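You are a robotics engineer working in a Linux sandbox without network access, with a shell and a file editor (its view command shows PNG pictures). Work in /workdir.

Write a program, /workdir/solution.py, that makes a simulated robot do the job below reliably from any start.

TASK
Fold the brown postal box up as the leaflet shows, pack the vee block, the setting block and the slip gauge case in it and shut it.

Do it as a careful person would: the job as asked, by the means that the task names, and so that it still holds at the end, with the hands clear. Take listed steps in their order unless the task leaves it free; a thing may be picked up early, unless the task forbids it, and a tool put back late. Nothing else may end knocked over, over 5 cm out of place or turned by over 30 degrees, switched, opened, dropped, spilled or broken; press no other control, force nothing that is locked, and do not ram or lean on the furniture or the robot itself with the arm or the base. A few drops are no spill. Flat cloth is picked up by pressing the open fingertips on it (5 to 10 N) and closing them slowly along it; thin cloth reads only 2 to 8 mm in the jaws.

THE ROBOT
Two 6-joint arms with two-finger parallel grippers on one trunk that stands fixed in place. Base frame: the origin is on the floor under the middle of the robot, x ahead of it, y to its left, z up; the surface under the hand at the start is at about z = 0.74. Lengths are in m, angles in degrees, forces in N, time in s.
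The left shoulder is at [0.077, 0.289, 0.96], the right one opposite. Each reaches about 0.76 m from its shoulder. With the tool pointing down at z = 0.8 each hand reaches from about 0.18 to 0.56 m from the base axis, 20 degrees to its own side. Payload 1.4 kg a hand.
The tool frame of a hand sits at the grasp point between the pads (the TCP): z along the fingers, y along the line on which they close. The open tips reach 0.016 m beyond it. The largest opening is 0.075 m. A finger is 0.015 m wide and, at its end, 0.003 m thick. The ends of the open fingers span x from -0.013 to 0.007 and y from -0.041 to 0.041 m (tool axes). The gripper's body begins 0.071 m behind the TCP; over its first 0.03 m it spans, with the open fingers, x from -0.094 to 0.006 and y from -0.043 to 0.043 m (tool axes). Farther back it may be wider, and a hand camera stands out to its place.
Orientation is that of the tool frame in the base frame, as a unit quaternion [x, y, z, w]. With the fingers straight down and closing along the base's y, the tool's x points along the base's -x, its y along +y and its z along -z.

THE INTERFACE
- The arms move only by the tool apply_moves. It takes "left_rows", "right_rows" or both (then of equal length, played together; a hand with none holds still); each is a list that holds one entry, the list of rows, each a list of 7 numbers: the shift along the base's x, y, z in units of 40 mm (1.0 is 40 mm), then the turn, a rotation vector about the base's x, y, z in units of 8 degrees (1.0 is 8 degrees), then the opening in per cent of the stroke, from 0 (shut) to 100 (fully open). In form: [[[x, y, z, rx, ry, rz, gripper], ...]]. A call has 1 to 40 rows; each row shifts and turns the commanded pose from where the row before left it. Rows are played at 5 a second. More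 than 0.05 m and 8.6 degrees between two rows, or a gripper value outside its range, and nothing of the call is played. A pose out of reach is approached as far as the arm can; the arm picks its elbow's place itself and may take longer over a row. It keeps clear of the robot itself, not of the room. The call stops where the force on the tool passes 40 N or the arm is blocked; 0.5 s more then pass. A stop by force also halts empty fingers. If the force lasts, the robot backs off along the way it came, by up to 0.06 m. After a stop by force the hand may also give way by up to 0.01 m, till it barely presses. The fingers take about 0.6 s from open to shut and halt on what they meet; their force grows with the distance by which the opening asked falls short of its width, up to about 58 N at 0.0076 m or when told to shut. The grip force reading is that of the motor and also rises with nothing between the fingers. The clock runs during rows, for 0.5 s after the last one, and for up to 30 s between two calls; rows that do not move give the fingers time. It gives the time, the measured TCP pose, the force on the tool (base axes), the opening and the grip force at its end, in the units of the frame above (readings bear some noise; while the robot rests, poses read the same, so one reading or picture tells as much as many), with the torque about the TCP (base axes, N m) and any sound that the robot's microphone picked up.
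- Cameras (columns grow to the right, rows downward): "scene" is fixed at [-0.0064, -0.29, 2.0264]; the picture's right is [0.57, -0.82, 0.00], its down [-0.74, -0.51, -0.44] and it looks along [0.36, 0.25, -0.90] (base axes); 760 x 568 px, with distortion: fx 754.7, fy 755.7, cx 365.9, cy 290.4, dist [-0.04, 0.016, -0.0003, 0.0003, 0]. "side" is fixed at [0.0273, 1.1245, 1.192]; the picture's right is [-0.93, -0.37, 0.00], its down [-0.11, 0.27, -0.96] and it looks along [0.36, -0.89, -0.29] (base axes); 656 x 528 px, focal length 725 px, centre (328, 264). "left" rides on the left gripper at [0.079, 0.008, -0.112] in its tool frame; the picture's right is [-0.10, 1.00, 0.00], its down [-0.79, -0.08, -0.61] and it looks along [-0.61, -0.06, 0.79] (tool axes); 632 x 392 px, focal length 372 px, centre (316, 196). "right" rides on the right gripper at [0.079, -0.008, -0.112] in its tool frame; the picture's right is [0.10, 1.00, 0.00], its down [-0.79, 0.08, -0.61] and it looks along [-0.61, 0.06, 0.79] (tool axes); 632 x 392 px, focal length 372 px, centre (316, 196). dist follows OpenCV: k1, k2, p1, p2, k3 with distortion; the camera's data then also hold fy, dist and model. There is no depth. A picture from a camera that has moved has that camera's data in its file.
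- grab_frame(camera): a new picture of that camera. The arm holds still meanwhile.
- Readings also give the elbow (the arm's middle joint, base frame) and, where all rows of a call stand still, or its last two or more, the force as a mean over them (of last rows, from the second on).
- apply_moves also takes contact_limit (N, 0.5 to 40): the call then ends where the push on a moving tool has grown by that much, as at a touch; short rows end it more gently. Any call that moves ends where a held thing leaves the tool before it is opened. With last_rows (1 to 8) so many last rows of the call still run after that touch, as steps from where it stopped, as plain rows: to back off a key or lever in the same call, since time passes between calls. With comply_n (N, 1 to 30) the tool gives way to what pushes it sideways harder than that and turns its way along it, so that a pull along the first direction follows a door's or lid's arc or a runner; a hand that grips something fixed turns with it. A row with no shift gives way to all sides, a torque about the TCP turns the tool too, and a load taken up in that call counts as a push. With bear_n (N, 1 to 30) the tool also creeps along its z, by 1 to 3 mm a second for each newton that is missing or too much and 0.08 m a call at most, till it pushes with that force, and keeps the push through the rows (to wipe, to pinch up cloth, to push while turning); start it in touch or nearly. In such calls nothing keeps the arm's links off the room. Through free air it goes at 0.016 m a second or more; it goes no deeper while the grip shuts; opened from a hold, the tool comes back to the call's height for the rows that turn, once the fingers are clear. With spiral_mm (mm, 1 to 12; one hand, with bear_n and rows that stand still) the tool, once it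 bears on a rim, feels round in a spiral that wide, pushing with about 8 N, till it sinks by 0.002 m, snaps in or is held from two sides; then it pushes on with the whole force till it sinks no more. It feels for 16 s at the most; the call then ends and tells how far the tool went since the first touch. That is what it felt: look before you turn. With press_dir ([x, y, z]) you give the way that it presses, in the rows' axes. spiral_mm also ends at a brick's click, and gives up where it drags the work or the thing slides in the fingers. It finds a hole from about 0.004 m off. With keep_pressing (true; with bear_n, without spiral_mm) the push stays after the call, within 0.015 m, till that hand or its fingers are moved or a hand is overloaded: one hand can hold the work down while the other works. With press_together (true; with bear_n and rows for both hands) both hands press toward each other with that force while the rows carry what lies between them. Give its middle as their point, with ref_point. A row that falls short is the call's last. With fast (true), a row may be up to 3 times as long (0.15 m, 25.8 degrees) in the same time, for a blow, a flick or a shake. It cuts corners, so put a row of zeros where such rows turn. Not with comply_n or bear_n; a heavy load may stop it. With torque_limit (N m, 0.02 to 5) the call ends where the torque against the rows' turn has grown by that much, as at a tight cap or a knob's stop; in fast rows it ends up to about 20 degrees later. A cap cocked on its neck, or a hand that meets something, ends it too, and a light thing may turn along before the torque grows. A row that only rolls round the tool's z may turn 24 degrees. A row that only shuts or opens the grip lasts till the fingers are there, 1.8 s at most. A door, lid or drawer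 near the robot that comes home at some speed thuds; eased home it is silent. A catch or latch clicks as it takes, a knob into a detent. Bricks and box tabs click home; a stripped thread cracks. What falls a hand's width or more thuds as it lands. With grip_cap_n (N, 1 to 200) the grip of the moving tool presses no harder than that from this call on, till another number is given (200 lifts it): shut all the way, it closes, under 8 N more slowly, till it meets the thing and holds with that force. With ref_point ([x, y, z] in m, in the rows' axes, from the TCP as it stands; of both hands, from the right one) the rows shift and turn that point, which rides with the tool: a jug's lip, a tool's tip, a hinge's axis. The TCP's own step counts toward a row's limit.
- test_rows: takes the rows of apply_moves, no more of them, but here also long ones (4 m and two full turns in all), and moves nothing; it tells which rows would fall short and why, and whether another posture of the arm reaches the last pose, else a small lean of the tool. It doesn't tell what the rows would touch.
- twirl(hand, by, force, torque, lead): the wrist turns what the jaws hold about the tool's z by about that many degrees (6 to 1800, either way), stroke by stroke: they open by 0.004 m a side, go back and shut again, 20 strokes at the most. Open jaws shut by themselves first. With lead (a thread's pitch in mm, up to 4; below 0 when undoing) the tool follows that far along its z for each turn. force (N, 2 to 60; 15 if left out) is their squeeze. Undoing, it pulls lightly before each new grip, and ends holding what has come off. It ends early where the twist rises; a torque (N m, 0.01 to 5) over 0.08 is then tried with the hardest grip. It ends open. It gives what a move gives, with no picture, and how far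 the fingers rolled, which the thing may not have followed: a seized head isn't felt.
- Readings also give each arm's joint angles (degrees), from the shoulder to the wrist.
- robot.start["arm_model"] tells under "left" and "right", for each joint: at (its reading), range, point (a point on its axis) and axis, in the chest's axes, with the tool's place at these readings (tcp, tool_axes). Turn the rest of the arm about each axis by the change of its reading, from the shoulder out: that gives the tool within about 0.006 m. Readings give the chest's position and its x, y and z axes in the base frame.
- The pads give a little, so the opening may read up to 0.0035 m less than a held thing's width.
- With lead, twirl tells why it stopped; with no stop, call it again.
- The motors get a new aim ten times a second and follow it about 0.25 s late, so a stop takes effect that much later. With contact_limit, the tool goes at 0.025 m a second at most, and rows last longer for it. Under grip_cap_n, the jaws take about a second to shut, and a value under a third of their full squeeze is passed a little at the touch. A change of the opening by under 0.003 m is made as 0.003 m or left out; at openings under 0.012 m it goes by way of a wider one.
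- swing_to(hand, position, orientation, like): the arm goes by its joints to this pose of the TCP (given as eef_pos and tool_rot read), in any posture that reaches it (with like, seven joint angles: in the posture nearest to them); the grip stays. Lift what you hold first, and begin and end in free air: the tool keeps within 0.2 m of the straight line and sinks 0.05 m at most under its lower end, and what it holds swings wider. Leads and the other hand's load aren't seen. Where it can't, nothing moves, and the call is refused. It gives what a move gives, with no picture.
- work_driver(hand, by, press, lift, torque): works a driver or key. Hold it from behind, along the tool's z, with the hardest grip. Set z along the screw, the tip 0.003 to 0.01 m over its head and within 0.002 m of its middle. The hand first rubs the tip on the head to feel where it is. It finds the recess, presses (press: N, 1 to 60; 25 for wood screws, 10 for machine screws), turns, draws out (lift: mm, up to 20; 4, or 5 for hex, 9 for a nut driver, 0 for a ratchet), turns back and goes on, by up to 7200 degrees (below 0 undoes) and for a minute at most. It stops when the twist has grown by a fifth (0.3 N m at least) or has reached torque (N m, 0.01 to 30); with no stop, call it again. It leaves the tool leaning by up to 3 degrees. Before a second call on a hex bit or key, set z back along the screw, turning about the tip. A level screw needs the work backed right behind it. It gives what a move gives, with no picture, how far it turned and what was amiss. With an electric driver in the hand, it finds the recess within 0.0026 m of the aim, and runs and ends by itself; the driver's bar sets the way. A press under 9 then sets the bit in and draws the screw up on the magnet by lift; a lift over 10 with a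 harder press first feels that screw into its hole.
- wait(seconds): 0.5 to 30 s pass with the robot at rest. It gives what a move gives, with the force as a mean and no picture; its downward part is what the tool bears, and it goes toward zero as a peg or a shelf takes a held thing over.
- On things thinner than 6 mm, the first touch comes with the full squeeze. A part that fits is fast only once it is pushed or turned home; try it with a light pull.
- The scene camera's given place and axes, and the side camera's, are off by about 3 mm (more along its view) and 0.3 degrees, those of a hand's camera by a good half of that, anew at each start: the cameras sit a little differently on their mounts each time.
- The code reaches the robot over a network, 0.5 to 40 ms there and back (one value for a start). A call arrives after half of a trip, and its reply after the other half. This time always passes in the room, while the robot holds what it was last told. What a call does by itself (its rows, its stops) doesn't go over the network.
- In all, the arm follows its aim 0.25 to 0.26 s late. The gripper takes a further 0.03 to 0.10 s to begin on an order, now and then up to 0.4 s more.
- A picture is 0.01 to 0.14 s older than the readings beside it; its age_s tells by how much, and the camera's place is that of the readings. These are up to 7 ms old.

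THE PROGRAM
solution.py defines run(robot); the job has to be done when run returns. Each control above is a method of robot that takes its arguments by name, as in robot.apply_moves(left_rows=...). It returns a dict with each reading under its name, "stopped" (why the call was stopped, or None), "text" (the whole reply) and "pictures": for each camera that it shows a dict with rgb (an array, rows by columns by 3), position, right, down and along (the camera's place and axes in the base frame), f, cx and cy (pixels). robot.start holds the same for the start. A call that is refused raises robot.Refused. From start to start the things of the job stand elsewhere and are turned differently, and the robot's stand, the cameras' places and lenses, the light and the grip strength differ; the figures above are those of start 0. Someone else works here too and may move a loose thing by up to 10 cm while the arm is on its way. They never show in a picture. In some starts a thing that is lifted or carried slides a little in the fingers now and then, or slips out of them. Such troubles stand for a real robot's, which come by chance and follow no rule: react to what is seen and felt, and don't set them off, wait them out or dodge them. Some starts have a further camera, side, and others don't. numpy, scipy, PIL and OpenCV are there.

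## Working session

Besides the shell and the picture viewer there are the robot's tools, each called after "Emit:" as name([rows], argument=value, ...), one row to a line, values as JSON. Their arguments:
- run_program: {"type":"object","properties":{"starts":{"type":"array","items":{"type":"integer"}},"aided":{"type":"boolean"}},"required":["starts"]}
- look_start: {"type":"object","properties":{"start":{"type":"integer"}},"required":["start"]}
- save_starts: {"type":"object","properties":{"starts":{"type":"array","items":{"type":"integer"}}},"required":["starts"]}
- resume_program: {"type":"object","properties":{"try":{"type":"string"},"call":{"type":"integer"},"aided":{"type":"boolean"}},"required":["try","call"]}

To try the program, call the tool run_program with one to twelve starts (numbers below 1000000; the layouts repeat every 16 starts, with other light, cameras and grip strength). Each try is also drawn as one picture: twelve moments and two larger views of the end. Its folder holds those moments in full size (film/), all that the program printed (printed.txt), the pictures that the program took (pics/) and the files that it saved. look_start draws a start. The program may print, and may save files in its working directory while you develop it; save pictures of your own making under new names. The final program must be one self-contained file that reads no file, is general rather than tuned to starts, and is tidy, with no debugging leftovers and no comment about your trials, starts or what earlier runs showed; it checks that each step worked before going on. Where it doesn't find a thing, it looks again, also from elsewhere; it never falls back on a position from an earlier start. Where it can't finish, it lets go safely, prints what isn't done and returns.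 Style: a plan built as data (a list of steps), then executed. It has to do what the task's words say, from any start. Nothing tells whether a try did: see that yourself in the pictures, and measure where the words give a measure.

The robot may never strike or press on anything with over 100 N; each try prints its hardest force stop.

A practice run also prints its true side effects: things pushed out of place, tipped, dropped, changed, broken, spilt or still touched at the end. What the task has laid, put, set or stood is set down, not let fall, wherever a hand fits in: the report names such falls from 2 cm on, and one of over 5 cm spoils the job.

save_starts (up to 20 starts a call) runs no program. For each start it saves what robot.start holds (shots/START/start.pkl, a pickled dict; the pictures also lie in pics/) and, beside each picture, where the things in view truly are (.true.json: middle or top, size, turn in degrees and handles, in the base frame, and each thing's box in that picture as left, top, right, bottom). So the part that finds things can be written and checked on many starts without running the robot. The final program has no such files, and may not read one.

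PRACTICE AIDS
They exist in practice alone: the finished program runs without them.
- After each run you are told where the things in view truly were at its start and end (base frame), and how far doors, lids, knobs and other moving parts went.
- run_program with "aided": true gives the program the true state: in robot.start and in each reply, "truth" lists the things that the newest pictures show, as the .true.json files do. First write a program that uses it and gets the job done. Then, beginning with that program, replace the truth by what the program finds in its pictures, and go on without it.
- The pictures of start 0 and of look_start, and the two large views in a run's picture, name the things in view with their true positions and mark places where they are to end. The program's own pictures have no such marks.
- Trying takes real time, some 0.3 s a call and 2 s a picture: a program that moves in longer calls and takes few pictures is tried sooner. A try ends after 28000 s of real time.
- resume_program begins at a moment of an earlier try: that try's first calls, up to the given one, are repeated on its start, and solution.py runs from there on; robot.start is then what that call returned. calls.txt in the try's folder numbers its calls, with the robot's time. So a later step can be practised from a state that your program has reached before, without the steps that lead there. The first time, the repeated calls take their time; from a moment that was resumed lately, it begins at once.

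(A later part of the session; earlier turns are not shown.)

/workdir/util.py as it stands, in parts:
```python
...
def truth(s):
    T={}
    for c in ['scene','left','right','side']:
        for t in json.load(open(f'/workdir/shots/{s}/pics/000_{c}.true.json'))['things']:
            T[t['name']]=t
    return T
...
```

```bash
cd /workdir/dev; cat motion.py xp.py; cat ../solution.py
```

```text
from shape import *

LAG = rad([0.35, 1.1, 0.8, 0.7, 0.75, 0.65])


class Arm:
    def __init__(self, name, start):
        self.name = name
        self.chain = Chain(start['arm_model'][name], np.array(start['chest position']))
        self.lag, self.bias = np.zeros(6), np.zeros(6)
        self.read(start)
        self.goal = self.q
        self.command = self.chain.forward(self.q)[:2]
        self.grip = self.opening

    def read(self, reply):
        coarse = rad(np.array(reply[self.name + '_joint angles'])[self.chain.used])
        p, R, points, axes = self.chain.forward(coarse)
        J = np.cross(axes, p - points).T
        miss = np.array(reply[self.name + '_eef_pos']) - p
        self.q = coarse + J.T @ np.linalg.solve(J @ J.T + 0.01 * np.eye(3), miss)
        self.opening = reply[self.name + '_gripper_width']
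        self.force = np.array(reply[self.name + '_ft_force'])


class Body:
    """Moves the arms to true poses, allowing for the errors of their readings and the friction of their joints."""

    def __init__(self, robot):
        self.robot = robot
        self.arms = {hand: Arm(hand, robot.start) for hand in HANDS}
        self.world = World({hand: arm.chain for hand, arm in self.arms.items()})
        self.casts = {}
        self.reply = robot.start

    def take(self, reply):
        self.reply = reply
        for arm in self.arms.values():
            arm.read(reply)

    def pose(self, hand):
        return self.world.tool(hand, self.arms[hand].q)

    def goal(self, hand):
        return self.world.tool(hand, self.arms[hand].goal)

    def solve(self, hand, p, R):
        q, over = self.arms[hand].chain.inverse(p, R)
        q = q - self.world.joint_error(hand, q)
        limits = self.arms[hand].chain.limits
        return q, np.where(over > 1e-5, -1 - over, deg(np.minimum(q - limits[:, 0], limits[:, 1] - q).min(-1)))

    def swing(self, hand, p, R):
        arm = self.arms[hand]
        q, _ = self.solve(hand, np.array(p, float), R)
        p, R = arm.chain.forward(q)[:2]
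        like = np.zeros(7)
        like[arm.chain.used] = deg(q)
        self.take(self.robot.swing_to(hand=hand, position=p.tolist(), like=like.tolist(),
                                      orientation=Rotation.from_matrix(R).as_quat().tolist()))
        arm.goal, arm.command, arm.lag = q, (p, R), np.zeros(6)

    def play(self, joints, grips, **options):
        """Play rows of wanted joint angles and openings."""
        count = max(len(q) for q in joints.values())
        for first in range(0, count, 40):
            rows = {}
            for hand in joints:
                arm, rows[hand] = self.arms[hand], []
                for i in range(first, min(first + 40, count)):
                    i = min(i, len(joints[hand]) - 1)
                    q = joints[hand][i]
                    arm.lag = np.clip(arm.lag + (q - arm.goal) / rad(0.2), -1, 1)
                    limits = arm.chain.limits
                    p, R = arm.chain.forward(np.clip(q + arm.bias + arm.lag * self.lag(hand, q), limits[:, 0] + 0.02,
                                                     limits[:, 1] - 0.02))[:2]
                    shift, turn = p - arm.command[0], deg(unspin(R @ arm.command[1].T))
                    shift *= min(1, 0.049 / (np.linalg.norm(shift) + 1e-12))
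                    turn *= min(1, 8.5 / (np.linalg.norm(turn) + 1e-12))
                    arm.goal, arm.grip = q, grips[hand][i]
                    arm.command = (arm.command[0] + shift, spin(rad(turn)) @ arm.command[1])
                    rows[hand].append([*(shift / 0.04).tolist(), *(turn / 8).tolist(),
                                       float(np.clip(arm.grip / STROKE * 100, 0, 100))])
            self.take(self.robot.apply_moves(**{hand + '_rows': [r] for hand, r in rows.items()}, **options))
            if self.reply['stopped']:
                print('STOP', self.reply['stopped'])
                for hand in joints:
                    arm = self.arms[hand]
                    arm.goal, arm.command, arm.lag = arm.q, arm.chain.forward(arm.q)[:2], np.zeros(6)
                return False
        return True

    def lag(self, hand, q):
        p, R, points, axes = self.arms[hand].chain.forward(q)
        load = abs(gravity_torques(points, axes, p, R)[1])
        return LAG * [1, 0.55 + load / 14, 1, 1, 1, 1]

    def move(self, speed=0.012, turn=4.0, rest=0, options=None, **paths):
        """Follow lists of (place, axes, opening) together; None keeps a value."""
        places, axes, grips = ({hand: [] for hand in paths} for _ in range(3))
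        last = {hand: (*self.goal(hand), self.arms[hand].grip) for hand in paths}
        for k in range(max(len(path) for path in paths.values())):
            legs = {}
            for hand, path in paths.items():
                new = [old if v is None else v for v, old in zip(path[min(k, len(path) - 1)], last[hand])]
                legs[hand] = (last[hand], np.array(new[0]) - last[hand][0], unspin(new[1] @ last[hand][1].T),
                              new[2] - last[hand][2])
                last[hand] = (np.array(new[0], float), new[1], new[2])
            n = max(1, *(int(np.ceil(max(np.linalg.norm(d) / speed, deg(np.linalg.norm(r)) / turn) - 1e-6))
                         for _, d, r, _ in legs.values()))
            for hand, ((p, R, g), d, r, dg) in legs.items():
                for s in (np.arange(n) + 1) / n:
                    places[hand].append(p + s * d)
                    axes[hand].append(spin(s * r) @ R)
                    grips[hand].append(g + s * dg)
        joints = {}
        for hand in paths:
            q, margin = self.solve(hand, np.array(places[hand]), np.array(axes[hand]))
            if margin.min() < 0:
                raise RuntimeError(f'{hand} hand out of reach {margin.round(1)} {deg(q[margin.argmin()])}')
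            joints[hand] = list(q) + [q[-1]] * rest
            grips[hand] += grips[hand][-1:] * rest
        return self.play(joints, grips, **(options or {}))

    def settle(self, *hands, within=0.0012, tries=3):
        for _ in range(tries):
            off = [hand for hand in hands if np.linalg.norm(self.pose(hand)[0] - self.goal(hand)[0]) > within]
            if not off:
                break
            for hand in off:
                arm = self.arms[hand]
                miss = arm.goal - arm.q
                grow = np.where(miss * arm.lag > 0, np.abs(miss) / self.lag(hand, arm.q), 0)
                arm.lag = np.where(np.abs(miss) > rad(0.12), np.sign(miss) * (1 + grow), 0)
            self.play({hand: [self.arms[hand].goal] * 2 for hand in off}, {hand: [self.arms[hand].grip] * 2 for hand in off})

    def view(self, camera):
        picture = self.robot.grab_frame(camera=camera)
        self.truth = picture.get('truth')
        arm = self.arms.get(camera)
        view = View(camera, picture['pictures'][camera], arm and arm.q, arm and arm.opening, self.casts.get(camera))
        self.casts[camera] = view.cast
        return view


def hand_axes(fingers, camera_side):
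    z = unit(fingers)
    x = unit(np.array(camera_side, float) - z * (z @ camera_side))
    return np.c_[x, np.cross(z, x), z]
"""helpers for aided experiments"""
from motion import *
import pickle
np.set_printoptions(precision=1,suppress=True,linewidth=200)
TN={'left side':'side-','right side':'side+','left back ear':'back ear-','right back ear':'back ear+','left front ear':'front ear-','right front ear':'front ear+','back wall':'back','front wall':'front','lid':'lid','lid flap':'flap','wall top':'top','inner wall':'inner','left lid wing':'wing-','right lid wing':'wing+'}
SH={'side-':'s-','side+':'s+','back ear-':'be-','back ear+':'be+','front ear-':'fe-','front ear+':'fe+','back':'bk','front':'fr','lid':'lid','flap':'fl','top':'tp','inner':'in','wing-':'w-','wing+':'w+'}
def tangles(T): return {TN[t['name'][17:]]:t['now'] for t in T if t['name'][17:] in TN}
def tbox(T):
    b=[t for t in T if t['name']=='brown postal box']
    return b[0] if b else None
def overlay(W,v):
    W.aim(v); pts,px,n,sw,free,idx=W.edges(v); im=v.rgb[...,::-1].copy()
    for (x,y),f in zip(px,free): cv2.circle(im,(int(round(x)),int(round(y))),1,(255,0,0) if f else (0,0,255),-1)
    return im
class X(Body):
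    n=0
    def boot(s):
        b=tbox(s.robot.start['truth']); W=s.world
        W.reset(W.at['box'],[*b['centre'][:2],rad(b['yaw'])],[.001,.001,rad(.5)])
        for h in HANDS: W.fit_mount(View(h,s.robot.start['pictures'][h],s.arms[h].q,STROKE))
    def save(s):
        s.take(s.robot.wait(seconds=.5))
        pickle.dump((s.world.x,s.world.P,{h:(a.chain,a.goal,a.command,a.lag,a.grip) for h,a in s.arms.items()},s.casts),open('state_%.1f.pk'%s.reply['t'],'wb')); print('saved at t',s.reply['t'])
    def load(s,f):
        s.world.x,s.world.P,A,s.casts=pickle.load(open(f,'rb'))
        for h,a in s.arms.items(): a.chain,a.goal,a.command,a.lag,a.grip=A[h]; s.world.chains[h]=a.chain
    def look(s,c,fit=True,tag=''):
        v=s.view(c); s.n+=1
        pickle.dump(dict(name=c,pic=dict(rgb=v.rgb,position=v.given[1],right=v.given[0][:,0],down=v.given[0][:,1],along=v.given[0][:,2],f=v.f[0],fy=v.f[1],cx=v.c[0],cy=v.c[1],dist=v.dist),q=v.q,opening=v.opening,truth=s.truth,x=s.world.x.copy(),P=s.world.P.copy(),qs={h:(a.q,a.opening) for h,a in s.arms.items()}),open(f'v{s.n:02d}.pk','wb'))
        if fit: print('fit',c,*map(int,s.world.fit(v)))
        cv2.imwrite(f'o{s.n:02d}{c}{tag}.png',overlay(s.world,v) if fit else v.rgb[...,::-1])
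        return v
    def B(s,tip,fingers,cam,g=None,y=0.,x=0.):
        """pose in box frame (mm) of the fingertip point at tool (x,y,TIP)"""
        Rb,tb=s.world.box(); R=Rb@hand_axes(np.array(fingers,float),np.array(cam,float))
        return (Rb@np.array(tip)/1000+tb-R@[x/1000,y/1000,TIP],R,None if g is None else g/1000)
    def tip(s,h,y=0.):
        Rb,tb=s.world.box(); p,R=s.pose(h); return Rb.T@(p+R@[0,y/1000,TIP]-tb)*1000
    def st(s,tag,*hs,y=0.):
        T=s.reply.get('truth') or []; b=tbox(T); Rb,tb=s.world.box()
        bb='' if b is None else 'box %s %.0f t%s'%((Rb.T@(np.array(b['centre'])-tb)*1000).round(0),b['yaw']-deg(s.world.x[2]),b['tilt'])
        print(tag,*[f"{h[0]} {s.tip(h,y)} F{(Rb.T@s.arms[h].force).round(0)} g{s.arms[h].opening*1000:.0f}" for h in hs],bb,' '.join(f'{SH[k]}={a:.0f}' for k,a in tangles(T).items() if abs(a)>.6))
    def sync(s):
        """take box pose and angles from truth"""
        T=s.reply['truth']; b=tbox(T); W=s.world
        if b: W.reset(W.at['box'],[*b['centre'][:2],rad(b['yaw'])],[.001,.001,rad(.5)])
        W.expect(**{k:(a,.5) for k,a in tangles(T).items()})
    def calibrate(s,hands=HANDS):
        c=s.world.box()[1]
        for h in hands:
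            o=HANDS[1-HANDS.index(h)]; sg=1 if o=='left' else -1
            s.swing(o,[.28,.38*sg,.98],DOWN)
            foot=s.arms[h].chain.foot; az=deg(np.arctan2(*(c-foot)[1::-1]))
            for da,tl in ((0,10),(55,15),(-55,15)):
                for tl in range(tl,50,5):
                    R=Rz(az)@Ry(-tl)@Rz(da)@DOWN
                    p=c-R@np.array([-.35,0,.93])*.3-R@[.079,0,-.112]
                    if s.solve(h,p,R)[1]>12: break
                s.swing(h,p,R) if da==0 else s.move(speed=.03,turn=7,rest=2,**{h:[(p,R,STROKE)]})
                s.look(h)
            print(h,'offsets',deg(s.world.x[s.world.at[h+' joints']]))
def lean(way,a):
    """finger direction: down, tipped by a degrees toward way (u,v)"""
    w=unit(np.array([*way,0.])); return w*np.sin(rad(a))-UP*np.cos(rad(a))
def pry(b,h,hinge,n,L,cam,name,ths,cap=8,press=12,gap=5,log=True):
    """one-handed edge lift; hinge (u,v) mm, n outward unit, cam = camera side (u,v)"""
    n=np.array([*n,0.]); hinge=np.array([*hinge,0.]); cam=np.array([*cam,0.])
    sy=-np.sign(hand_axes(-UP,cam)[:,1]@n)
    P=lambda s,z,roll,g,gc=None:b.B(hinge+n*s+UP*z,lean(n[:2],roll),cam,g if gc is None else gc,y=sy*g/2)
    def st(t):
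        g=b.arms[h].opening*500; B=b.tip(h,-sy*g)-hinge; A=b.tip(h,sy*g)-hinge
        print(t,'B %.1f %.1f A %.1f %.1f'%(B@n,B[2],A@n,A[2]),'ff',b.reply[h+'_finger_force'],'Fz',b.arms[h].force[2],'T %.2f'%((b.world.box()[0].T@b.reply[h+'_wrist_torque'])@np.cross(n,UP)),end=' '); b.st('')
    s0=L+gap-75
    b.move(speed=.025,turn=7,**{h:[P(s0,70,-2.5,75)]}); b.move(rest=1,**{h:[P(s0,14,-2.5,75)]}); b.settle(h)
    b.move(speed=.004,rest=1,**{h:[P(s0,-press,-2.5,75)]})
    b.move(rest=4,options=dict(grip_cap_n=cap),**{h:[P(s0,-press,-2.5,75,0)]}); st('close')
    sA=(b.tip(h,sy*b.arms[h].opening*500)-hinge)@n; d=b.arms[h].opening*1000-L
    for th in ths:
        e=np.array([d+L*np.cos(rad(th)),L*np.sin(rad(th))-3]); roll=deg(np.arctan2(e[1],e[0])); g=np.linalg.norm(e)
        b.move(turn=2,**{h:[P(sA,-press,roll,g,0)]}); st(f'th {th} roll {roll:.0f} g {g:.0f}/{b.arms[h].opening*1000:.0f}')
        if b.arms[h].opening*1000<g-15: break
    b.move(rest=3,**{h:[(None,None,STROKE)]})
    b.move(**{h:[(b.goal(h)[0]+[0,0,.08],None,None)]}); b.st('released')
def pry2(b,h,hinge,n,L,cam,ths,th0=0,cap=14,press=28,gap=5,romax=35,turn=1.5,log=True):
    n=np.array([*n,0.]); hinge=np.array([*hinge,0.]); cam=np.array([*cam,0.])
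    sy=-np.sign(hand_axes(-UP,cam)[:,1]@n)
    P=lambda s,z,roll,g,gc=None:b.B(hinge+n*s+UP*z,lean(n[:2],roll),cam,g if gc is None else gc,y=sy*g/2)
    def st(t):
        g=b.arms[h].opening*500; B=b.tip(h,-sy*g)-hinge; A=b.tip(h,sy*g)-hinge
        print(t,'B %.1f %.1f A %.1f %.1f'%(B@n,B[2],A@n,A[2]),'ff',b.reply[h+'_finger_force'],'Fz',b.arms[h].force[2],end=' '); b.st('')
    s0=L+gap-75
    b.move(speed=.025,turn=7,**{h:[P(s0,70,-2.5,75)]}); b.move(rest=1,**{h:[P(s0,16,-2.5,75)]}); b.settle(h)
    b.move(speed=.004,rest=1,**{h:[P(s0,-3,-2.5,75)]}); st('touch')
    b.move(speed=.004,rest=1,**{h:[P(s0,-press,-2.5,75)]})
    b.move(rest=4,options=dict(grip_cap_n=cap),**{h:[P(s0,-press,-2.5,75,0)]}); st('close')
    corner=lambda t:np.array([L*np.cos(rad(t))+1.5*np.sin(rad(t)),1.5+L*np.sin(rad(t))-1.5*np.cos(rad(t))])
    sA=(b.tip(h,sy*b.arms[h].opening*500)-hinge)@n; d=b.arms[h].opening*1000-corner(th0)[0]; hh=corner(th0)[1]
    for th in ths:
        e=corner(th)+[d,-3]; roll=min(romax,deg(np.arctan2(e[1],e[0])-np.arcsin(hh/np.linalg.norm(e)))); g=e@[np.cos(rad(roll)),np.sin(rad(roll))]
        b.move(turn=turn,speed=.001,**{h:[P(sA,-press,roll,g,0 if th<50 else g-2)]})
        if log: st(f'th {th} roll {roll:.0f} g {g:.0f}/{b.arms[h].opening*1000:.0f}')
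        if b.arms[h].opening*1000<g-15: break
    b.move(rest=3,**{h:[P(sA,0,roll,g+8)]})
    b.move(rest=1,**{h:[P(sA,8,roll,75)]})
    b.move(**{h:[(b.goal(h)[0]+[0,0,.06],None,None)]}); b.st('released')
def resume(robot,f,n=12):
    S=pickle.load(open(f'/workdir/shots/{n}/start.pkl','rb'))
    for k in ('arm_model','chest position'): robot.start.setdefault(k,S[k])
    b=X(robot); b.load('/workdir/runs/'+f)
    if type(robot).__name__=='Mock':
        robot.pose={h:a.command for h,a in b.arms.items()}; b.take(robot.rep()); t=tbox(robot.T); t['centre']=[*b.world.x[:2],.741]; t['yaw']=deg(b.world.x[2])
    b.view('scene'); return b
def pry3(b,h,hinge,n,L,cam,ths,th0=0,cap=14,press=28,gap=5,romax=35,turn=3,under=None,g0=75):
    n=np.array([*n,0.]); hinge=np.array([*hinge,0.]); cam=np.array([*cam,0.])
    sy=-np.sign(hand_axes(-UP,cam)[:,1]@n)
    P=lambda s,z,roll,g,gc=None:b.B(hinge+n*s+UP*z,lean(n[:2],roll),cam,g if gc is None else gc,y=sy*g/2)
    def st(t):
        g=b.arms[h].opening*500; B=b.tip(h,-sy*g)-hinge; A=b.tip(h,sy*g)-hinge
        print(t,'B %.1f %.1f A %.1f %.1f'%(B@n,B[2],A@n,A[2]),'ff',b.reply[h+'_finger_force'],'Fz',b.arms[h].force[2],end=' '); b.st('')
    s0=L+gap-g0; r0=-deg(3.3/g0)
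    b.move(speed=.025,turn=7,**{h:[P(s0,70,r0,g0)]}); b.move(rest=1,**{h:[P(s0,16,r0,g0)]}); b.settle(h)
    b.move(speed=.004,rest=1,**{h:[P(s0,-press,r0,g0)]})
    b.move(rest=4,options=dict(grip_cap_n=cap),**{h:[P(s0,-press,r0,g0-gap,0)]}); st('close')
    corner=lambda t:np.array([L*np.cos(rad(t))+1.5*np.sin(rad(t)),1.5+L*np.sin(rad(t))-1.5*np.cos(rad(t))])
    sA=(b.tip(h,sy*b.arms[h].opening*500)-hinge)@n; d=b.arms[h].opening*1000-corner(th0)[0]; hh=corner(th0)[1]
    for i,th in enumerate(ths):
        e=corner(th)+[d,-3]; roll=min(romax,deg(np.arctan2(e[1],e[0])-np.arcsin(hh/np.linalg.norm(e)))); g=e@[np.cos(rad(roll)),np.sin(rad(roll))]
        b.move(turn=turn,options=dict(grip_cap_n=200 if under else cap+.1*(i+1)),**{h:[P(sA,-press,roll,g,g-under if under else 0)]})
        st(f'th {th} roll {roll:.0f} g {g:.0f}/{b.arms[h].opening*1000:.0f}')
        if b.arms[h].opening*1000<g-15: break
    g=b.arms[h].opening*1000
    b.move(rest=3,**{h:[P(sA,0,roll,min(75,g+8))]})
    b.move(rest=1,**{h:[P(sA,8,roll,75)]})
    b.move(**{h:[(b.goal(h)[0]+[0,0,.06],None,None)]}); b.st('released'); b.sync()
def G(b,name,s,along,pitch,cs,g,angles,y=0.,lift=0.,off=0.):
    """pinch on panel: tip s mm from its hinge, 'along' mm from hinge middle; pitch in plane; cs camera side along hinge"""
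    a,c=on_blank(PANELS[name][1]); w=unit(c-a); n=np.cross(UP,w)
    R,t=fold({**b.world.angles(),**angles})[name]
    f=-n*np.cos(rad(pitch))+w*np.sin(rad(pitch))
    p=(a+c)/2+(n*s+w*along+UP*off)/1000
    return b.B((R@p+t)*1000+UP*lift,R@f,R@w*cs,g)
def path(b,h,*poses,**k): return b.move(**{h:list(poses)},**k)
def up(pose,dz,g=None): return (pose[0]+UP*dz/1000,pose[1],pose[2] if g is None else g/1000)
def sh(b,pose,d): return (pose[0]+b.world.box()[0]@np.array(d)/1000,pose[1],pose[2])
import itertools
def score(b,h,poses,other=True,why=False,angles=None):
    p=np.array([x[0] for x in poses]);R=np.array([x[1] for x in poses]);g=np.array([x[2] for x in poses])
    q,m=b.solve(h,p,R); c,r=arm_balls(b.arms[h].chain,q+b.world.joint_error(h,q),g)
    o=b.arms[HANDS[1-HANDS.index(h)]]; co,ro=arm_balls(o.chain,o.q if other is True else other,o.opening)
    big=BALL_DEPTH>.05; Rb,tb=b.world.box()
    d=dict(joint=m.min(),table=(c[:,big,2]-r[big]-TABLE_Z).min()*1e3,chest=(block_gaps(CHEST,c)-r).min()*1e3-10,
      arm=(np.linalg.norm(c[:,:,None]-co,axis=-1)-r[:,None]-ro).min()*1e3-15,
      box=(panel_gaps(fold({**b.world.angles(),**(angles or {})}),(c[:,big]-tb)@Rb)-r[big]).min()*1e3+5)
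    return {k:round(float(x)) for k,x in d.items()} if why else min(d.values())
def best(b,h,f,cost=lambda *a:0,angles=None,**kw):
    L=[(min(score(b,h,f(*a),angles=angles),22)-cost(*a),a) for a in itertools.product(*kw.values())]
    s,a=max(L,key=lambda x:x[0]); print('best',h,a,score(b,h,f(*a),why=True,angles=angles)); return a
def goto(b,h,pose,z=.86):
    """up, joint-space across, down"""
    A=b.arms[h]; p0,R0=b.goal(h)
    def raised(p,R):
        for k in (1,.8,.6,.4,.2,0):
            q,m=b.solve(h,p+UP*max(0,z-p[2])*k,R)
            if m>3: break
        return q
    Q=[A.goal,raised(p0,R0),raised(*pose[:2]),b.solve(h,*pose[:2])[0]]; rows=[];gs=[]
    for i,(a,c) in enumerate(zip(Q,Q[1:])):
        pa,Ra=A.chain.forward(np.linspace(a,c,21))[:2]
        n=int(np.ceil(20*max(np.linalg.norm(np.diff(pa,axis=0),axis=1).max()/.03,deg(np.linalg.norm(unspin(Ra[1:]@Ra[:-1].transpose(0,2,1)),axis=1)).max()/7)-1e-3))
        rows+=list(np.linspace(a,c,n+1)[1:]); gs+=[A.grip if i==0 else pose[2]]*n
    b.play({h:rows+[Q[-1]]},{h:gs+[pose[2]]})
def park(b,h): goto(b,h,(np.array([.30,.36 if h=='left' else -.36,.95]),DOWN,STROKE))
def scoop_shut(b,h,S,g0=60,n=10,cap=30):
    """S(g,off) pose; keeps the lower finger still"""
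    gs=np.linspace(g0,6,n+1)
    path(b,h,*[S(gs[min(i+1,n)],max(0,gs[max(i,0)]/2-3)) for i in range(n+1)],options=dict(grip_cap_n=200)); b.st('half',h)
    path(b,h,S(0,0),rest=2,options=dict(grip_cap_n=cap)); b.st('shut ff%s'%b.reply[h+'_finger_force'],h)
def tz(b,name): return ([t for t in b.reply['truth'] if t['name'][17:] in TN and TN[t['name'][17:]]==name][0]['centre'][2]-.74)*1000
def _take(s,reply):
    Body.take(s,reply); t=reply.get('text','').split('\n')
    odd=[l for l in t if not l.startswith(('left_','right_','t:','chest','truth')) and l.strip()]
    for l in odd:
        k=''.join(c for c in l if not c.isdigit())
        if k not in SEEN: SEEN.add(k); print('TEXT',l[:400])
SEEN=set(); X.take=_take
def reseat(b):
    for a in b.arms.values(): a.goal=a.q
    for h in HANDS: b.swing(h,b.pose(h)[0]+[0,0,.05],b.pose(h)[1])
def firm(b,h,poses,gain=.8,log=None,**k):
    """follow poses one call each, with integral action"""
    A=b.arms[h]
    for i,x in enumerate(poses):
        path(b,h,x,**k)
        if log: b.st(f'{log}{i} b{deg(A.bias+A.goal-A.q).round(0)}',h)
        LOG.append((h,A.q,A.goal,A.bias,A.lag,A.force,b.reply[h+'_wrist_torque'])); pickle.dump(LOG,open('firm.pk','wb'))
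        A.bias=np.clip(A.bias+gain*(A.goal-A.q),-rad(12),rad(12))
LOG=[]
def relax(b,h): b.arms[h].bias=np.zeros(6)
import sys; sys.path.insert(0,'/workdir/dev')
from xp import *
def run(robot):
    b=resume(robot,'021_start15/state_304.1.pk',15)
    park(b,'left'); h='right'
    al,pi,cs=best(b,h,lambda al,pi,cs:[G(b,'side-',16,al,pi,cs,3,{'side-':a}) for a in (60,100,150)],lambda al,pi,cs:abs(pi)*.1,al=(-30,0,30),pi=range(-40,41,10),cs=(-1,1))
    S=lambda a,g,off=0,lift=0:G(b,'side-',16,al,pi,cs,g,{'side-':a},off=off,lift=lift)
    goto(b,h,S(70,40,0,45)); path(b,h,S(70,30,0,0),rest=1); path(b,h,S(70,0),rest=3); b.st('grip',h); now=70
    for top in (120,135,150,150,155):
        path(b,h,*[S(x,0) for x in np.linspace(now,top,9)],turn=6,rest=2); b.st(f'{top} T{b.reply["right_wrist_torque"]}',h)
        now=top-50
        path(b,h,*[S(x,0) for x in np.linspace(top,now,7)],turn=7)
        path(b,h,S(now,25),rest=3); b.st('open',h); b.sync()
        path(b,h,S(now,25));path(b,h,S(now,0),rest=3)
    path(b,h,S(now,25),rest=3);b.take(robot.wait(seconds=20)); b.st('20s'); b.sync(); b.save()
```

```bash
cd /workdir/dev; cat vision.py mock.py mont.py; cat ../util.py
```

```text
from model import *


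class View:
    """One picture with its lens, its colours measured against the table's green, and where it was taken from."""

    def __init__(self, name, picture, q=None, opening=None, cast=None):
        self.name, self.q, self.opening = name, q, opening
        self.rgb = picture['rgb']
        self.R = orthonormal(np.array([picture['right'], picture['down'], picture['along']]).T)
        self.t = np.array(picture['position'], float)
        self.given = (self.R, self.t)
        self.f = np.array([picture['f'], picture.get('fy', picture['f'])])
        self.c = np.array([picture['cx'], picture['cy']])
        self.dist = np.array(picture['dist'], float) if picture.get('dist') is not None else np.zeros(5)
        self.size = np.array(self.rgb.shape[1::-1])
        sharp = cv2.GaussianBlur(self.rgb.astype(np.float32), (0, 0), 0.7) + 4
        soft = cv2.GaussianBlur(self.rgb.astype(np.float32), (0, 0), 1.1) + 4
        self.red = np.log(sharp[..., 0])
        self.light = np.log(sharp.mean(-1))
        warm, yellow = np.log(soft[..., 0] / soft[..., 1]), np.log(soft[..., 1] / soft[..., 2])
        self.cast = self.table_colour(warm, yellow, soft[..., 1] > 35, cast)
        self.warm, self.yellow = warm - self.cast[0], yellow - self.cast[1]
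        self.card = (np.clip((self.warm - 0.22) / 0.08, 0, 1) * np.clip((0.52 - self.warm) / 0.06, 0, 1)
                     * np.clip((self.yellow + 0.02) / 0.06, 0, 1))
        self.table = np.clip((0.13 - self.warm) / 0.06, 0, 1) * np.clip((self.yellow + 0.14) / 0.05, 0, 1)

    @staticmethod
    def table_colour(warm, yellow, lit, earlier):
        green = lit & (yellow - 1.6 * warm > 0.3) & (warm < 0.02)
        if earlier is not None and green.sum() < 3000:
            return earlier
        if green.sum() < 200:
            return np.array([-0.15, 0.2])
        return np.array([np.median(warm[green]), np.median(yellow[green])])

    def project(self, points):
        d = (np.asarray(points) - self.t) @ self.R
        depth = np.maximum(d[..., 2], 1e-3)
        x, y = d[..., 0] / depth, d[..., 1] / depth
        k1, k2, p1, p2, k3 = self.dist
        r2 = np.minimum(x * x + y * y, 1.5)
        k = 1 + r2 * (k1 + r2 * (k2 + r2 * k3))
        return np.stack([x * k + 2 * p1 * x * y + p2 * (r2 + 2 * x * x),
                         y * k + p1 * (r2 + 2 * y * y) + 2 * p2 * x * y], -1) * self.f + self.c

    def rays(self, pixels):
        lens = np.array([[self.f[0], 0, self.c[0]], [0, self.f[1], self.c[1]], [0, 0, 1]])
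        xy = cv2.undistortPoints(np.array(pixels, float).reshape(-1, 1, 2), lens, self.dist)[:, 0]
        return np.c_[xy, np.ones(len(xy))] @ self.R.T

    def holds(self, pixels, margin=2):
        return ((pixels >= margin) & (pixels <= self.size - 1 - margin)).all(-1)

    @staticmethod
    def sample(image, pixels):
        return map_coordinates(image, [pixels[..., 1], pixels[..., 0]], order=1, mode='nearest')


def gravity_torques(points, axes, p, R):
    centres = np.stack([(points[..., 1, :] + points[..., 2, :]) / 2, (points[..., 2, :] + points[..., 3, :]) / 2,
                        (points[..., 3, :] + points[..., 4, :]) / 2, points[..., 5, :], p + R @ [-0.04, 0, -0.09]], -2)
    weights = np.array([15, 10, 4.5, 4, 6.0])
    return np.stack([(np.cross(centres[..., max(j - 1, 0):, :] - points[..., j, None, :], -UP)
                      * weights[max(j - 1, 0):, None] * axes[..., j, None, :]).sum((-1, -2)) for j in range(6)], -1)


# The outline of a finger as its camera sees it, in mm: tool x, distance out from its pad, tool z.
FINGER = np.array([[5.5, 22.6, -48.5], [5.5, 19.7, -41.5], [5.5, 16, -32.5], [5.5, 11.7, -22.5], [5.5, 6.9, -9.5],
                   [5.5, 5.1, 1.5], [5.5, 2.7, 14.5], [5.5, 0, 14.5], [-5.3, 0, 14.5], [-10.7, 0, 8.5],
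                   [-17.8, 0, 0.5], [-25.5, 0, -11.5], [-33.6, 0, -23.5]]) / 1000


class World:
    """What is known of the arms' errors, the cameras' errors and the box, with its uncertainty."""

    def __init__(self, chains):
        self.chains = chains
        spreads = {'box': [1.0, 1.0, 3.0], 'creases': rad([0.3] * len(CREASES)), 'play': np.ones(12)}
        for name in ('scene', 'side'):
            spreads[name] = [0.004, 0.004, 0.008, *rad([0.35] * 3)]
        for hand in HANDS:
            spreads[hand] = [0.0012, 0.0012, 0.002, *rad([0.15] * 3)]
            spreads[hand + ' joints'] = [*rad([1.0, 0.8, 1.2, 1.8, 1.8, 2.5]), *rad([0.01, 0.03, 0.06, 0.4, 0.4, 0.4])]
        ends = np.cumsum([len(s) for s in spreads.values()])
        self.at = {name: slice(end - len(s), end) for (name, s), end in zip(spreads.items(), ends)}
        self.x = np.zeros(ends[-1])
        self.P = np.diag(np.concatenate(list(spreads.values())) ** 2)

    def reset(self, index, value, spread):
        self.x[index] = value
        self.P[index, :] = 0
        self.P[:, index] = 0
        self.P[index, index] = np.diag(np.square(spread)) if isinstance(index, slice) else spread ** 2

    def loosen(self, shift, turn):
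        i = self.at['box']
        self.P[i, i] += np.diag([shift, shift, rad(turn)]) ** 2

    def expect(self, **creases):
        for name, (angle, spread) in creases.items():
            self.reset(self.at['creases'].start + CREASES.index(name), rad(angle), rad(spread))

    def angles(self):
        return dict(zip(CREASES, deg(self.x[self.at['creases']])))

    def box(self, x=None):
        u, v, yaw = (self.x if x is None else x)[self.at['box']]
        return Rz(deg(yaw)), np.array([u, v, TABLE_Z])

    def joint_error(self, hand, q, x=None):
        e = (self.x if x is None else x)[self.at[hand + ' joints']]
        p, R, points, axes = self.chains[hand].forward(q)
        return e[:6] + e[6:] * gravity_torques(points, axes, p, R)

    def tool(self, hand, q):
        return self.chains[hand].forward(q + self.joint_error(hand, q))[:2]

    def aim(self, view):
        """Put the view's camera where it truly is; return how its shift and turn against the box follow the state."""
        R, t = view.given
        J = np.zeros((6, len(self.x)))
        mount, play = self.x[self.at[view.name]], self.x[self.at['play']]
        first = self.at['play'].start
        if view.name in HANDS:
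            chain = self.chains[view.name]
            p0, R0, points, axes = chain.forward(view.q)
            torques = gravity_torques(points, axes, p0, R0)
            p1, R1, points, axes = chain.forward(view.q + self.joint_error(view.name, view.q) + play[6:])
            R, t = R1 @ R0.T @ R, p1 + R1 @ R0.T @ (t - p0)
            by_joint = np.vstack([np.cross(axes, t - points).T, axes.T])
            J[:, self.at[view.name + ' joints']] = np.c_[by_joint, by_joint * torques]
            J[:, first + 6:first + 12] = by_joint
        both = np.kron(np.eye(2), R)
        J[:, self.at[view.name]] = both
        J[:, first:first + 6] = both
        view.R, view.t = R @ spin(mount[3:] + play[3:6]), t + R @ (mount[:3] + play[:3])
        i = self.at['box'].start
        J[0, i] = J[1, i + 1] = J[5, i + 2] = -1
        J[:3, i + 2] = -np.cross(UP, view.t - self.box()[1])
        return J

    def fit_mount(self, view):
        """Learn from the outline of the open fingers how a hand's camera sits."""
        p, R = self.chains[view.name].forward(view.q)[:2]
        parts = (np.arange(3)[:, None, None] + 0.5) / 3
        outlines = [((FINGER + [0, STROKE / 2, 0]) * [1, s, 1]) @ R.T + p for s in (-1, 1)]
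        points = np.concatenate([(o[:-1] + np.diff(o, axis=0) * parts).reshape(-1, 3) for o in outlines])
        ways = np.concatenate([np.tile(unit(np.diff(o, axis=0)), (3, 1)) for o in outlines])

        def seen(mount, points):
            view.R, view.t = view.given[0] @ spin(mount[3:]), view.given[1] + view.given[0] @ mount[:3]
            return view.project(points)

        at = self.at[view.name]
        mount, prior = np.zeros(6), np.linalg.inv(self.P[at, at])
        layers = np.exp(view.light) / np.exp(view.light).mean(), 2 * view.warm
        for reach in (14, 10, 7, 5, 4, 3, 3):
            pixels = seen(mount, points)
            normal = unit(seen(mount, points + 0.001 * ways) - pixels)[:, ::-1] * [1, -1]
            H = np.stack([((seen(mount + 1e-5 * e, points) - pixels) * normal).sum(1) / 1e-5 for e in np.eye(6)], 1)
            s = np.arange(-reach - 1, reach + 1.1, 0.5)
            line = np.stack([view.sample(layer, pixels[:, None] + s[:, None] * normal[:, None]) for layer in layers], -1)
            offset, strength = peaks(np.linalg.norm(line[:, 4:] - line[:, :-4], axis=-1)
                                     * (1 - 0.3 * (s[2:-2] / reach) ** 2), s[2:-2])
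            step, information = robust_step(H[strength > 0.08], offset[strength > 0.08], 0.3 * reach, prior, -mount)
            mount = mount + step
        self.x[at], self.P[at, at] = mount, np.linalg.inv(information)

    def edges(self, view):
        """The box's edges that the view should show."""
        Rb, tb = self.box()
        angles = self.angles()
        placed = fold(angles)
        R = np.array([placed[n][0] for n in NAMES])[EDGE_PANEL]
        t = np.array([placed[n][1] for n in NAMES])[EDGE_PANEL]
        p = np.einsum('nij,nj->ni', R, EDGE_POINT) + t
        way = np.einsum('nij,nj->ni', R, EDGE_WAY)
        face = R[:, :, 2]
        out = np.cross(way, face)
        eye = Rb.T @ (view.t - tb)
        across = unit(np.cross(way, p - eye))
        across *= np.sign((across * out).sum(1))[:, None]
        p = p + face * np.sign((face * across).sum(1))[:, None] * CARD / 2
        bent = np.array([1e3] + [abs(angles[n]) for n in CREASES])[EDGE_CREASE] > 30
        reach = np.linalg.norm(p - eye, axis=1)
        pixel = (reach / view.f[0])[:, None]
        front, _ = first_panel(placed, eye, p - eye - across * pixel)
        _, behind = first_panel(placed, eye, p - eye + across * pixel * 3)
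        points = p @ Rb.T + tb
        pixels = view.project(points)
        keep = bent & ((1 - front) * reach < 0.006) & view.holds(pixels, 3) & ((points - view.t) @ view.R[:, 2] > 0.03)
        keep &= np.abs((unit(p - eye) * way).sum(1)) < 0.95
        tangent = unit(view.project(points + 0.001 * way @ Rb.T) - pixels)
        normal = np.c_[tangent[:, 1], -tangent[:, 0]]
        normal *= np.sign(((view.project(points + 0.001 * across @ Rb.T) - pixels) * normal).sum(1))[:, None]
        hinges = []
        for name in CREASES:
            R, t = placed[name]
            hinges.append((on_blank(PANELS[name][1]) @ R.T + t) @ Rb.T + tb)
        hinges = np.array(hinges)
        swing = np.cross(unit(hinges[:, 1] - hinges[:, 0]), points[keep, None] - hinges[:, 0])
        swing *= CARRIES[EDGE_PANEL[keep]][..., None]
        return points[keep], pixels[keep], normal[keep], swing, behind[keep] < 0, np.flatnonzero(keep)

    def slopes(self, view, points, normal, swing=None):
        """How points move along picture normals with the state."""
        J = self.aim(view)
        pixels = view.project(points)
        by_point = np.stack([((view.project(points + 1e-4 * e) - pixels) * normal).sum(1) / 1e-4 for e in np.eye(3)], 1)
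        H = -np.c_[by_point, np.cross(points - view.t, by_point)] @ J
        if swing is not None:
            H[:, self.at['creases']] = np.einsum('nki,ni->nk', swing, by_point)
        return H

    def fit(self, view):
        """Pull the model's edges onto the picture's and learn from it. Returns how many edges agreed, of how many."""
        self.reset(self.at['play'], 0, [0.0004] * 3 + [0.001] * 3 + list(rad([0.1, 0.04, 0.04, 0.15, 0.2, 0.45])))
        x0, prior = self.x.copy(), np.linalg.inv(self.P)
        P, agreed, seen = self.P, 0, 0
        for shrink in (1, 1, 0.8, 0.6, 0.45, 0.3, 0.2, 0.12, 0.06, 0, 0, 0):
            self.aim(view)
            points, pixels, normal, swing, free, index = self.edges(view)
            if free.sum() < 8:
                break
            H = self.slopes(view, points, normal, swing)
            reach = np.clip(2.5 * shrink * np.sqrt(np.einsum('ni,ij,nj->n', H, self.P, H)), 3, 60)
            offset, found = outline_offsets(view, pixels, normal, reach)
            found &= free
            seen = free.sum()
            H, offset, reach = H[found], offset[found], reach[found]
            step = np.zeros(len(x0))
            for _ in range(4):
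                miss = offset - H @ step
                weight = 1 / (1 + (miss / (0.4 * reach)) ** 2) ** 2 / (0.35 * reach) ** 2
                information = prior + H.T @ (H * weight[:, None])
                step = np.linalg.solve(information, H.T @ (weight * offset) + prior @ (x0 - self.x))
            self.x += step
            P, agreed = np.linalg.inv(information), (np.abs(offset - H @ step) < 1.2).sum()
        self.P = (P + P.T) / 2
        self.aim(view)
        return agreed, seen


def outline_offsets(view, pixels, normal, reach):
    """Along each normal, where card gives way to table."""
    far = int(np.ceil(reach.max())) + 4
    s = np.arange(-far, far + 0.1, 0.5)
    line = pixels[:, None] + s[:, None] * normal[:, None]
    card, table, red = (view.sample(image, line) for image in (view.card, view.table, view.red))
    s, middle = s[8:-8], slice(8, -8)
    shifted = lambda a, k: a[:, 8 + k:a.shape[1] - 8 + k]
    score = (np.maximum(shifted(card, -5), shifted(card, -8)) * np.maximum(shifted(table, 4), shifted(table, 8))
             * (shifted(np.exp(red), -2) - shifted(np.exp(red), 2)) / shifted(np.exp(red), -4))
    score = score * (np.abs(s) <= reach[:, None]) * view.holds(line[:, middle]) * (1 - 0.4 * (s / reach[:, None]) ** 2)
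    k = np.clip(score.argmax(1), 1, len(s) - 2)
    a, b, c = (score[np.arange(len(k)), k + d] for d in (-1, 0, 1))
    return s[k] + 0.5 * np.clip(0.5 * (a - c) / np.minimum(a - 2 * b + c, -1e-6), -1, 1), b > 0.08


def peaks(score, s):
    """Where along s each row of scores is highest, and how high."""
    k = np.clip(score.argmax(1), 1, len(s) - 2)
    a, b, c = (score[np.arange(len(k)), k + d] for d in (-1, 0, 1))
    return s[k] + (s[1] - s[0]) * np.clip(0.5 * (a - c) / np.minimum(a - 2 * b + c, -1e-6), -1, 1), b


def robust_step(H, offset, scale, prior, pull):
    """The change of state that explains most of the offsets, and the information that it rests on."""
    step = np.zeros(len(pull))
    for _ in range(5):
        weight = 1 / (1 + ((offset - H @ step) / scale) ** 2) ** 2 / scale ** 2
        information = prior + H.T @ (H * weight[:, None])
        step = np.linalg.solve(information, H.T @ (weight * offset) + prior @ pull)
    return step, information
"""kinematic dry run: python3 dev/mock.py START"""
import sys,os; sys.path[:0]=['/workdir','/workdir/dev']
from util import start,truth
from core import *
import vision,motion,runpy
motion.LAG=motion.LAG*1e-3
vision.World.fit=lambda s,v,*a,**k:(200,200)
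class Mock:
    class Refused(Exception): pass
    def __init__(s,n):
        s.start=start(n); s.T=list(truth(n).values()); s.start['truth']=s.T; s.state=dict(s.start); s.t=0;s.calls=0
        s.ch={h:Chain(s.start['arm_model'][h],np.array([0,0,.96])) for h in HANDS}
        s.pose={h:s.ch[h].forward(s.ch[h].q0)[:2] for h in HANDS}
    def rep(s):
        s.calls+=1
        for h in HANDS:
            q,_=s.ch[h].inverse(*s.pose[h]); j=np.zeros(7); j[s.ch[h].used]=deg(q)
            s.state[h+'_joint angles']=list(j); s.state[h+'_eef_pos']=list(s.pose[h][0])
        s.state['t']=s.t
        return dict(s.state)
    def apply_moves(s,left_rows=None,right_rows=None,**k):
        s.cap=k.get('grip_cap_n',getattr(s,'cap',None))
        for h,rows in (('left',left_rows),('right',right_rows)):
            for r in (rows[0] if rows else []):
                p,R=s.pose[h]; s.pose[h]=(p+np.array(r[:3])*.04,spin(rad(np.array(r[3:6])*8))@R); s.state[h+'_gripper_width']=r[6]*.00075 if r[6]>0 or not s.cap else .06
        s.t+=.5+.2*len((left_rows or right_rows)[0])
        return s.rep()
    def swing_to(s,hand,position,orientation,like=None):
        s.pose[hand]=(np.array(position),Rotation.from_quat(orientation).as_matrix()); s.t+=3; return s.rep()
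    def wait(s,seconds): s.t+=seconds; return s.rep()
    def grab_frame(s,camera): return dict(pictures=s.start['pictures'],truth=s.T)
if __name__=='__main__':
    os.makedirs('/tmp/mock',exist_ok=True); os.chdir('/tmp/mock'); m=Mock(int(sys.argv[1]))
    import io,contextlib
    buf=io.StringIO()
    try:
        with contextlib.redirect_stdout(buf): runpy.run_path('/workdir/solution.py')['run'](m)
        print('\n'.join(l for l in buf.getvalue().split('\n') if l.startswith('best'))); print('mock ok',m.t,m.calls)
    except Exception:
        import traceback; print('\n'.join(buf.getvalue().split('\n')[-3:])); print(traceback.format_exc()[-900:])
import sys,cv2,pickle,numpy as np,glob
def load(f):
    if f.endswith('.pkl'): return pickle.load(open(f,'rb'))[0]['rgb'][...,::-1].copy()
    return cv2.imread(f)
def mont(fs,cols=3,w=None,gamma=1.0,out='/workdir/v/a.png'):
    ims=[]
    for f in fs:
        im=load(f) if isinstance(f,str) else f
        if gamma!=1: im=(255*(im/255.)**gamma).astype(np.uint8)
        ww=w or im.shape[1]; im=cv2.resize(im,(ww,int(im.shape[0]*ww/im.shape[1])),interpolation=cv2.INTER_AREA if ww<im.shape[1] else cv2.INTER_CUBIC)
        if isinstance(f,str): cv2.putText(im,f.split('/')[-1][:-4],(4,14),0,.5,(0,255,255),1)
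        ims.append(im)
    h=max(i.shape[0] for i in ims);ww=max(i.shape[1] for i in ims)
    rows=-(-len(ims)//cols); o=np.zeros((rows*h,cols*ww,3),np.uint8)
    for k,i in enumerate(ims): o[k//cols*h:k//cols*h+i.shape[0],k%cols*ww:k%cols*ww+i.shape[1]]=i
    cv2.imwrite(out,o)
if __name__=='__main__':
    mont(sys.argv[4:],int(sys.argv[1]),int(sys.argv[2]),float(sys.argv[3]))
import json, pickle, numpy as np, cv2
def project(cam,P):
    P=np.asarray(P,float); d=P-np.asarray(cam['position'])
    x=d@np.asarray(cam['right']); y=d@np.asarray(cam['down']); z=d@np.asarray(cam['along'])
    x=x/z; y=y/z
    if 'dist' in cam and cam['dist'] is not None:
        k1,k2,p1,p2,k3=cam['dist']; r2=x*x+y*y; k=1+k1*r2+k2*r2*r2+k3*r2**3
        x,y=x*k+2*p1*x*y+p2*(r2+2*x*x), y*k+p1*(r2+2*y*y)+2*p2*x*y
    return np.stack([cam['f']*x+cam['cx'],cam.get('fy',cam['f'])*y+cam['cy']],-1)
def truth(s):
    T={}
    for c in ['scene','left','right','side']:
        for t in json.load(open(f'/workdir/shots/{s}/pics/000_{c}.true.json'))['things']:
            T[t['name']]=t
    return T
def start(s): return pickle.load(open(f'/workdir/shots/{s}/start.pkl','rb'))
def rect(cam,c,yaw,ur,vr,res,z):
    a=np.radians(yaw); u=np.arange(ur[0],ur[1],res); v=np.arange(vr[1],vr[0],-res)
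    U,V=np.meshgrid(u,v)
    P=np.stack([c[0]+U*np.cos(a)-V*np.sin(a),c[1]+U*np.sin(a)+V*np.cos(a),U*0+z],-1)
    p=project(cam,P).astype(np.float32)
    return cv2.remap(cam['rgb'],p[...,0],p[...,1],cv2.INTER_CUBIC)
```

View /workdir/start0/pics/000_scene.png

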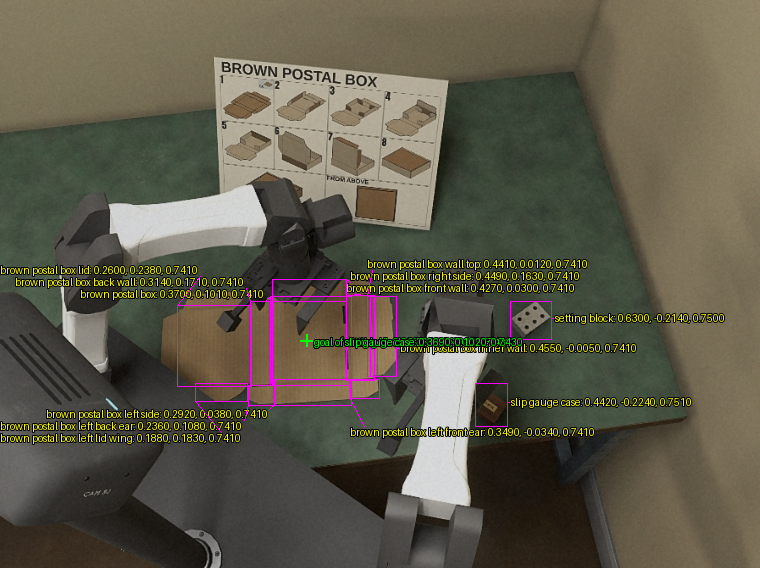

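```bash
cd /workdir; python3 -c "
from util import *
import json
for t in truth(15): print(json.dumps(t)[:420])
"; cat dev/maps.py dev/feas.py
```

```text
"brown postal box"
"vee block"
"brown postal box inside"
"setting block"
"slip gauge case"
"brown postal box left side"
"brown postal box left front ear"
"brown postal box inner wall"
"brown postal box right front ear"
"brown postal box left back ear"
"brown postal box wall top"
"brown postal box front wall"
"brown postal box back wall"
"brown postal box right side"
"brown postal box left lid wing"
"brown postal box lid"
import sys; sys.path[:0]=['/workdir','/workdir/dev']
from util import *; from motion import *
ims=[]; res=.003
ys=np.arange(.65,-.5,-res); xs=np.arange(1.0,0,-res); Y,Xx=np.meshgrid(ys,xs)
px=lambda p:(int((.65-p[1])/res),int((1-p[0])/res))
for s in range(16):
    S=start(s); v=View('scene',S['pictures']['scene']); T=truth(s)
    m=v.project(np.stack([Xx,Y,Xx*0+.74],-1)).astype(np.float32)
    im=(255*(cv2.remap(v.rgb,m[...,0],m[...,1],cv2.INTER_LINEAR)/255.)**.65).astype(np.uint8)[...,::-1].copy()
    b=T['brown postal box']; R=Rz(b['yaw'])
    for n in NAMES: cv2.polylines(im,[np.array([px(R@p+b['centre']) for p in on_blank(PANELS[n][2])])],True,(0,255,255),1)
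    for y in (.3,-.3): cv2.circle(im,px((.06,y)),int(.49/res),(255,0,0),1)
    cv2.putText(im,f"{s} yaw {b['yaw']:.0f}",(4,16),0,.6,(0,0,255),2); ims.append(im)
cv2.imwrite('v/a.png',np.vstack([np.hstack(ims[i:i+4]) for i in range(0,16,4)]))
import sys; sys.path[:0]=['/workdir','/workdir/dev']
from util import *; from xp import *
from itertools import product
S=start(9); CH={h:Arm(h,S).chain for h in HANDS}
def grip(name,angles,s,along,pitch,cs):
    a,c=on_blank(PANELS[name][1]); w=unit(c-a); n=np.cross(UP,w); R,t=fold(angles)[name]
    f=-n*np.cos(rad(pitch))+w*np.sin(rad(pitch)); x=(w*np.cos(rad(pitch))+n*np.sin(rad(pitch)))*cs
    return R@((a+c)/2+(n*s+w*along)/1000)+t,hand_axes(R@f,R@x)
M={}
for n in ('side-','side+'): M[n]=[[grip(n,{n:a},14,al,p,cs) for a in (42,80,113)] for al,p,cs in product((-30,30),range(-40,41,20),(-1,1))]
M['front']=[[(np.array([0,v,z])/1000,Rx(l)@Ry(p)@hand_axes(-UP,(cs,0,0))) for v,z,l in ((-135,5,48),(-75,70,r),(-50,15,r))] for p,r,cs in product((-25,0,25),(0,15),(-1,1))]
for n in ('wing-','wing+'):
    sg=1 if n=='wing+' else -1
    M[n]=[[grip(n,{n:a,'back':min(90,L),'lid':max(0,L-90)},12,-35*sg,p*sg,cs) for a in (15,70,122)] for L,p,cs in product((70,90,115),(30,60,90),(-1,1))]
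M['flap']=[[grip('flap',{'flap':a,'back':min(90,L),'lid':max(0,L-90)},12,-45*np.sign(p),p,cs) for a in (15,70,125)] for L,p,cs in product((70,90,115),range(-90,91,30),(-1,1))]
xs=np.arange(.54,.27,-.02); ys=np.arange(.26,-.15,-.02); Y,Xx=np.meshgrid(ys,xs); T=np.stack([Xx,Y,Xx*0+.74],-1).reshape(-1,1,1,3)
sel=[32,35,46,48,49]
rows=[]
for n,V in M.items():
    P=np.array([[x[0] for x in v] for v in V]); R=np.array([[x[1] for x in v] for v in V]); row=[]
    for yaw in (-110,-90,-70,-50,-30,-10,10,40,70,90,130):
        Rb=Rz(yaw); Rw=np.broadcast_to(Rb@R,(len(T),)+R.shape); p=P@Rb.T+T-Rw[...,2]*TIP; im=np.zeros(Xx.shape+(3,))
        for h in HANDS:
            c=CH[h]; q,over=c.inverse(p,Rw); m=np.where(over>1e-5,-1,deg(np.minimum(q-c.limits[:,0]-rad([0,0,15,0,0,0]),c.limits[:,1]-q).min(-1)))
            m=np.where(np.abs(np.diff(q[...,5],axis=-1)).max(-1)>2,-1,m.min(-1))
            cam=p+Rw@[.083,0,-.117]; wr=p+Rw@c.wrist
            m=np.minimum(m,np.minimum((cam[...,2]-.764),np.minimum(block_gaps(CHEST,wr)-.07,block_gaps(CHEST,cam)-.03)).min(-1)*1000)
            im[...,2 if h=='left' else 1]=np.clip((m.max(1).reshape(Xx.shape)-3)/10,0,1)*255
        im=cv2.resize(im.astype(np.uint8),None,fx=7,fy=7,interpolation=cv2.INTER_NEAREST)
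        px=lambda x,y:(int((.27-y)/.02*7),int((.55-x)/.02*7))
        cv2.line(im,px(.4,.3),px(.4,-.2),(255,128,128)); cv2.line(im,px(.2,0),px(.6,0),(255,128,128)); cv2.line(im,px(.2,.1),px(.6,.1),(255,128,128))
        im=cv2.copyMakeBorder(im,14,0,0,3,0,value=(255,255,255)); cv2.putText(im,f'{n} {yaw}',(2,11),0,.4,(0,0,0)); row.append(im)
    rows.append(np.hstack(row))
cv2.imwrite('v/a.png',np.vstack(rows))
```

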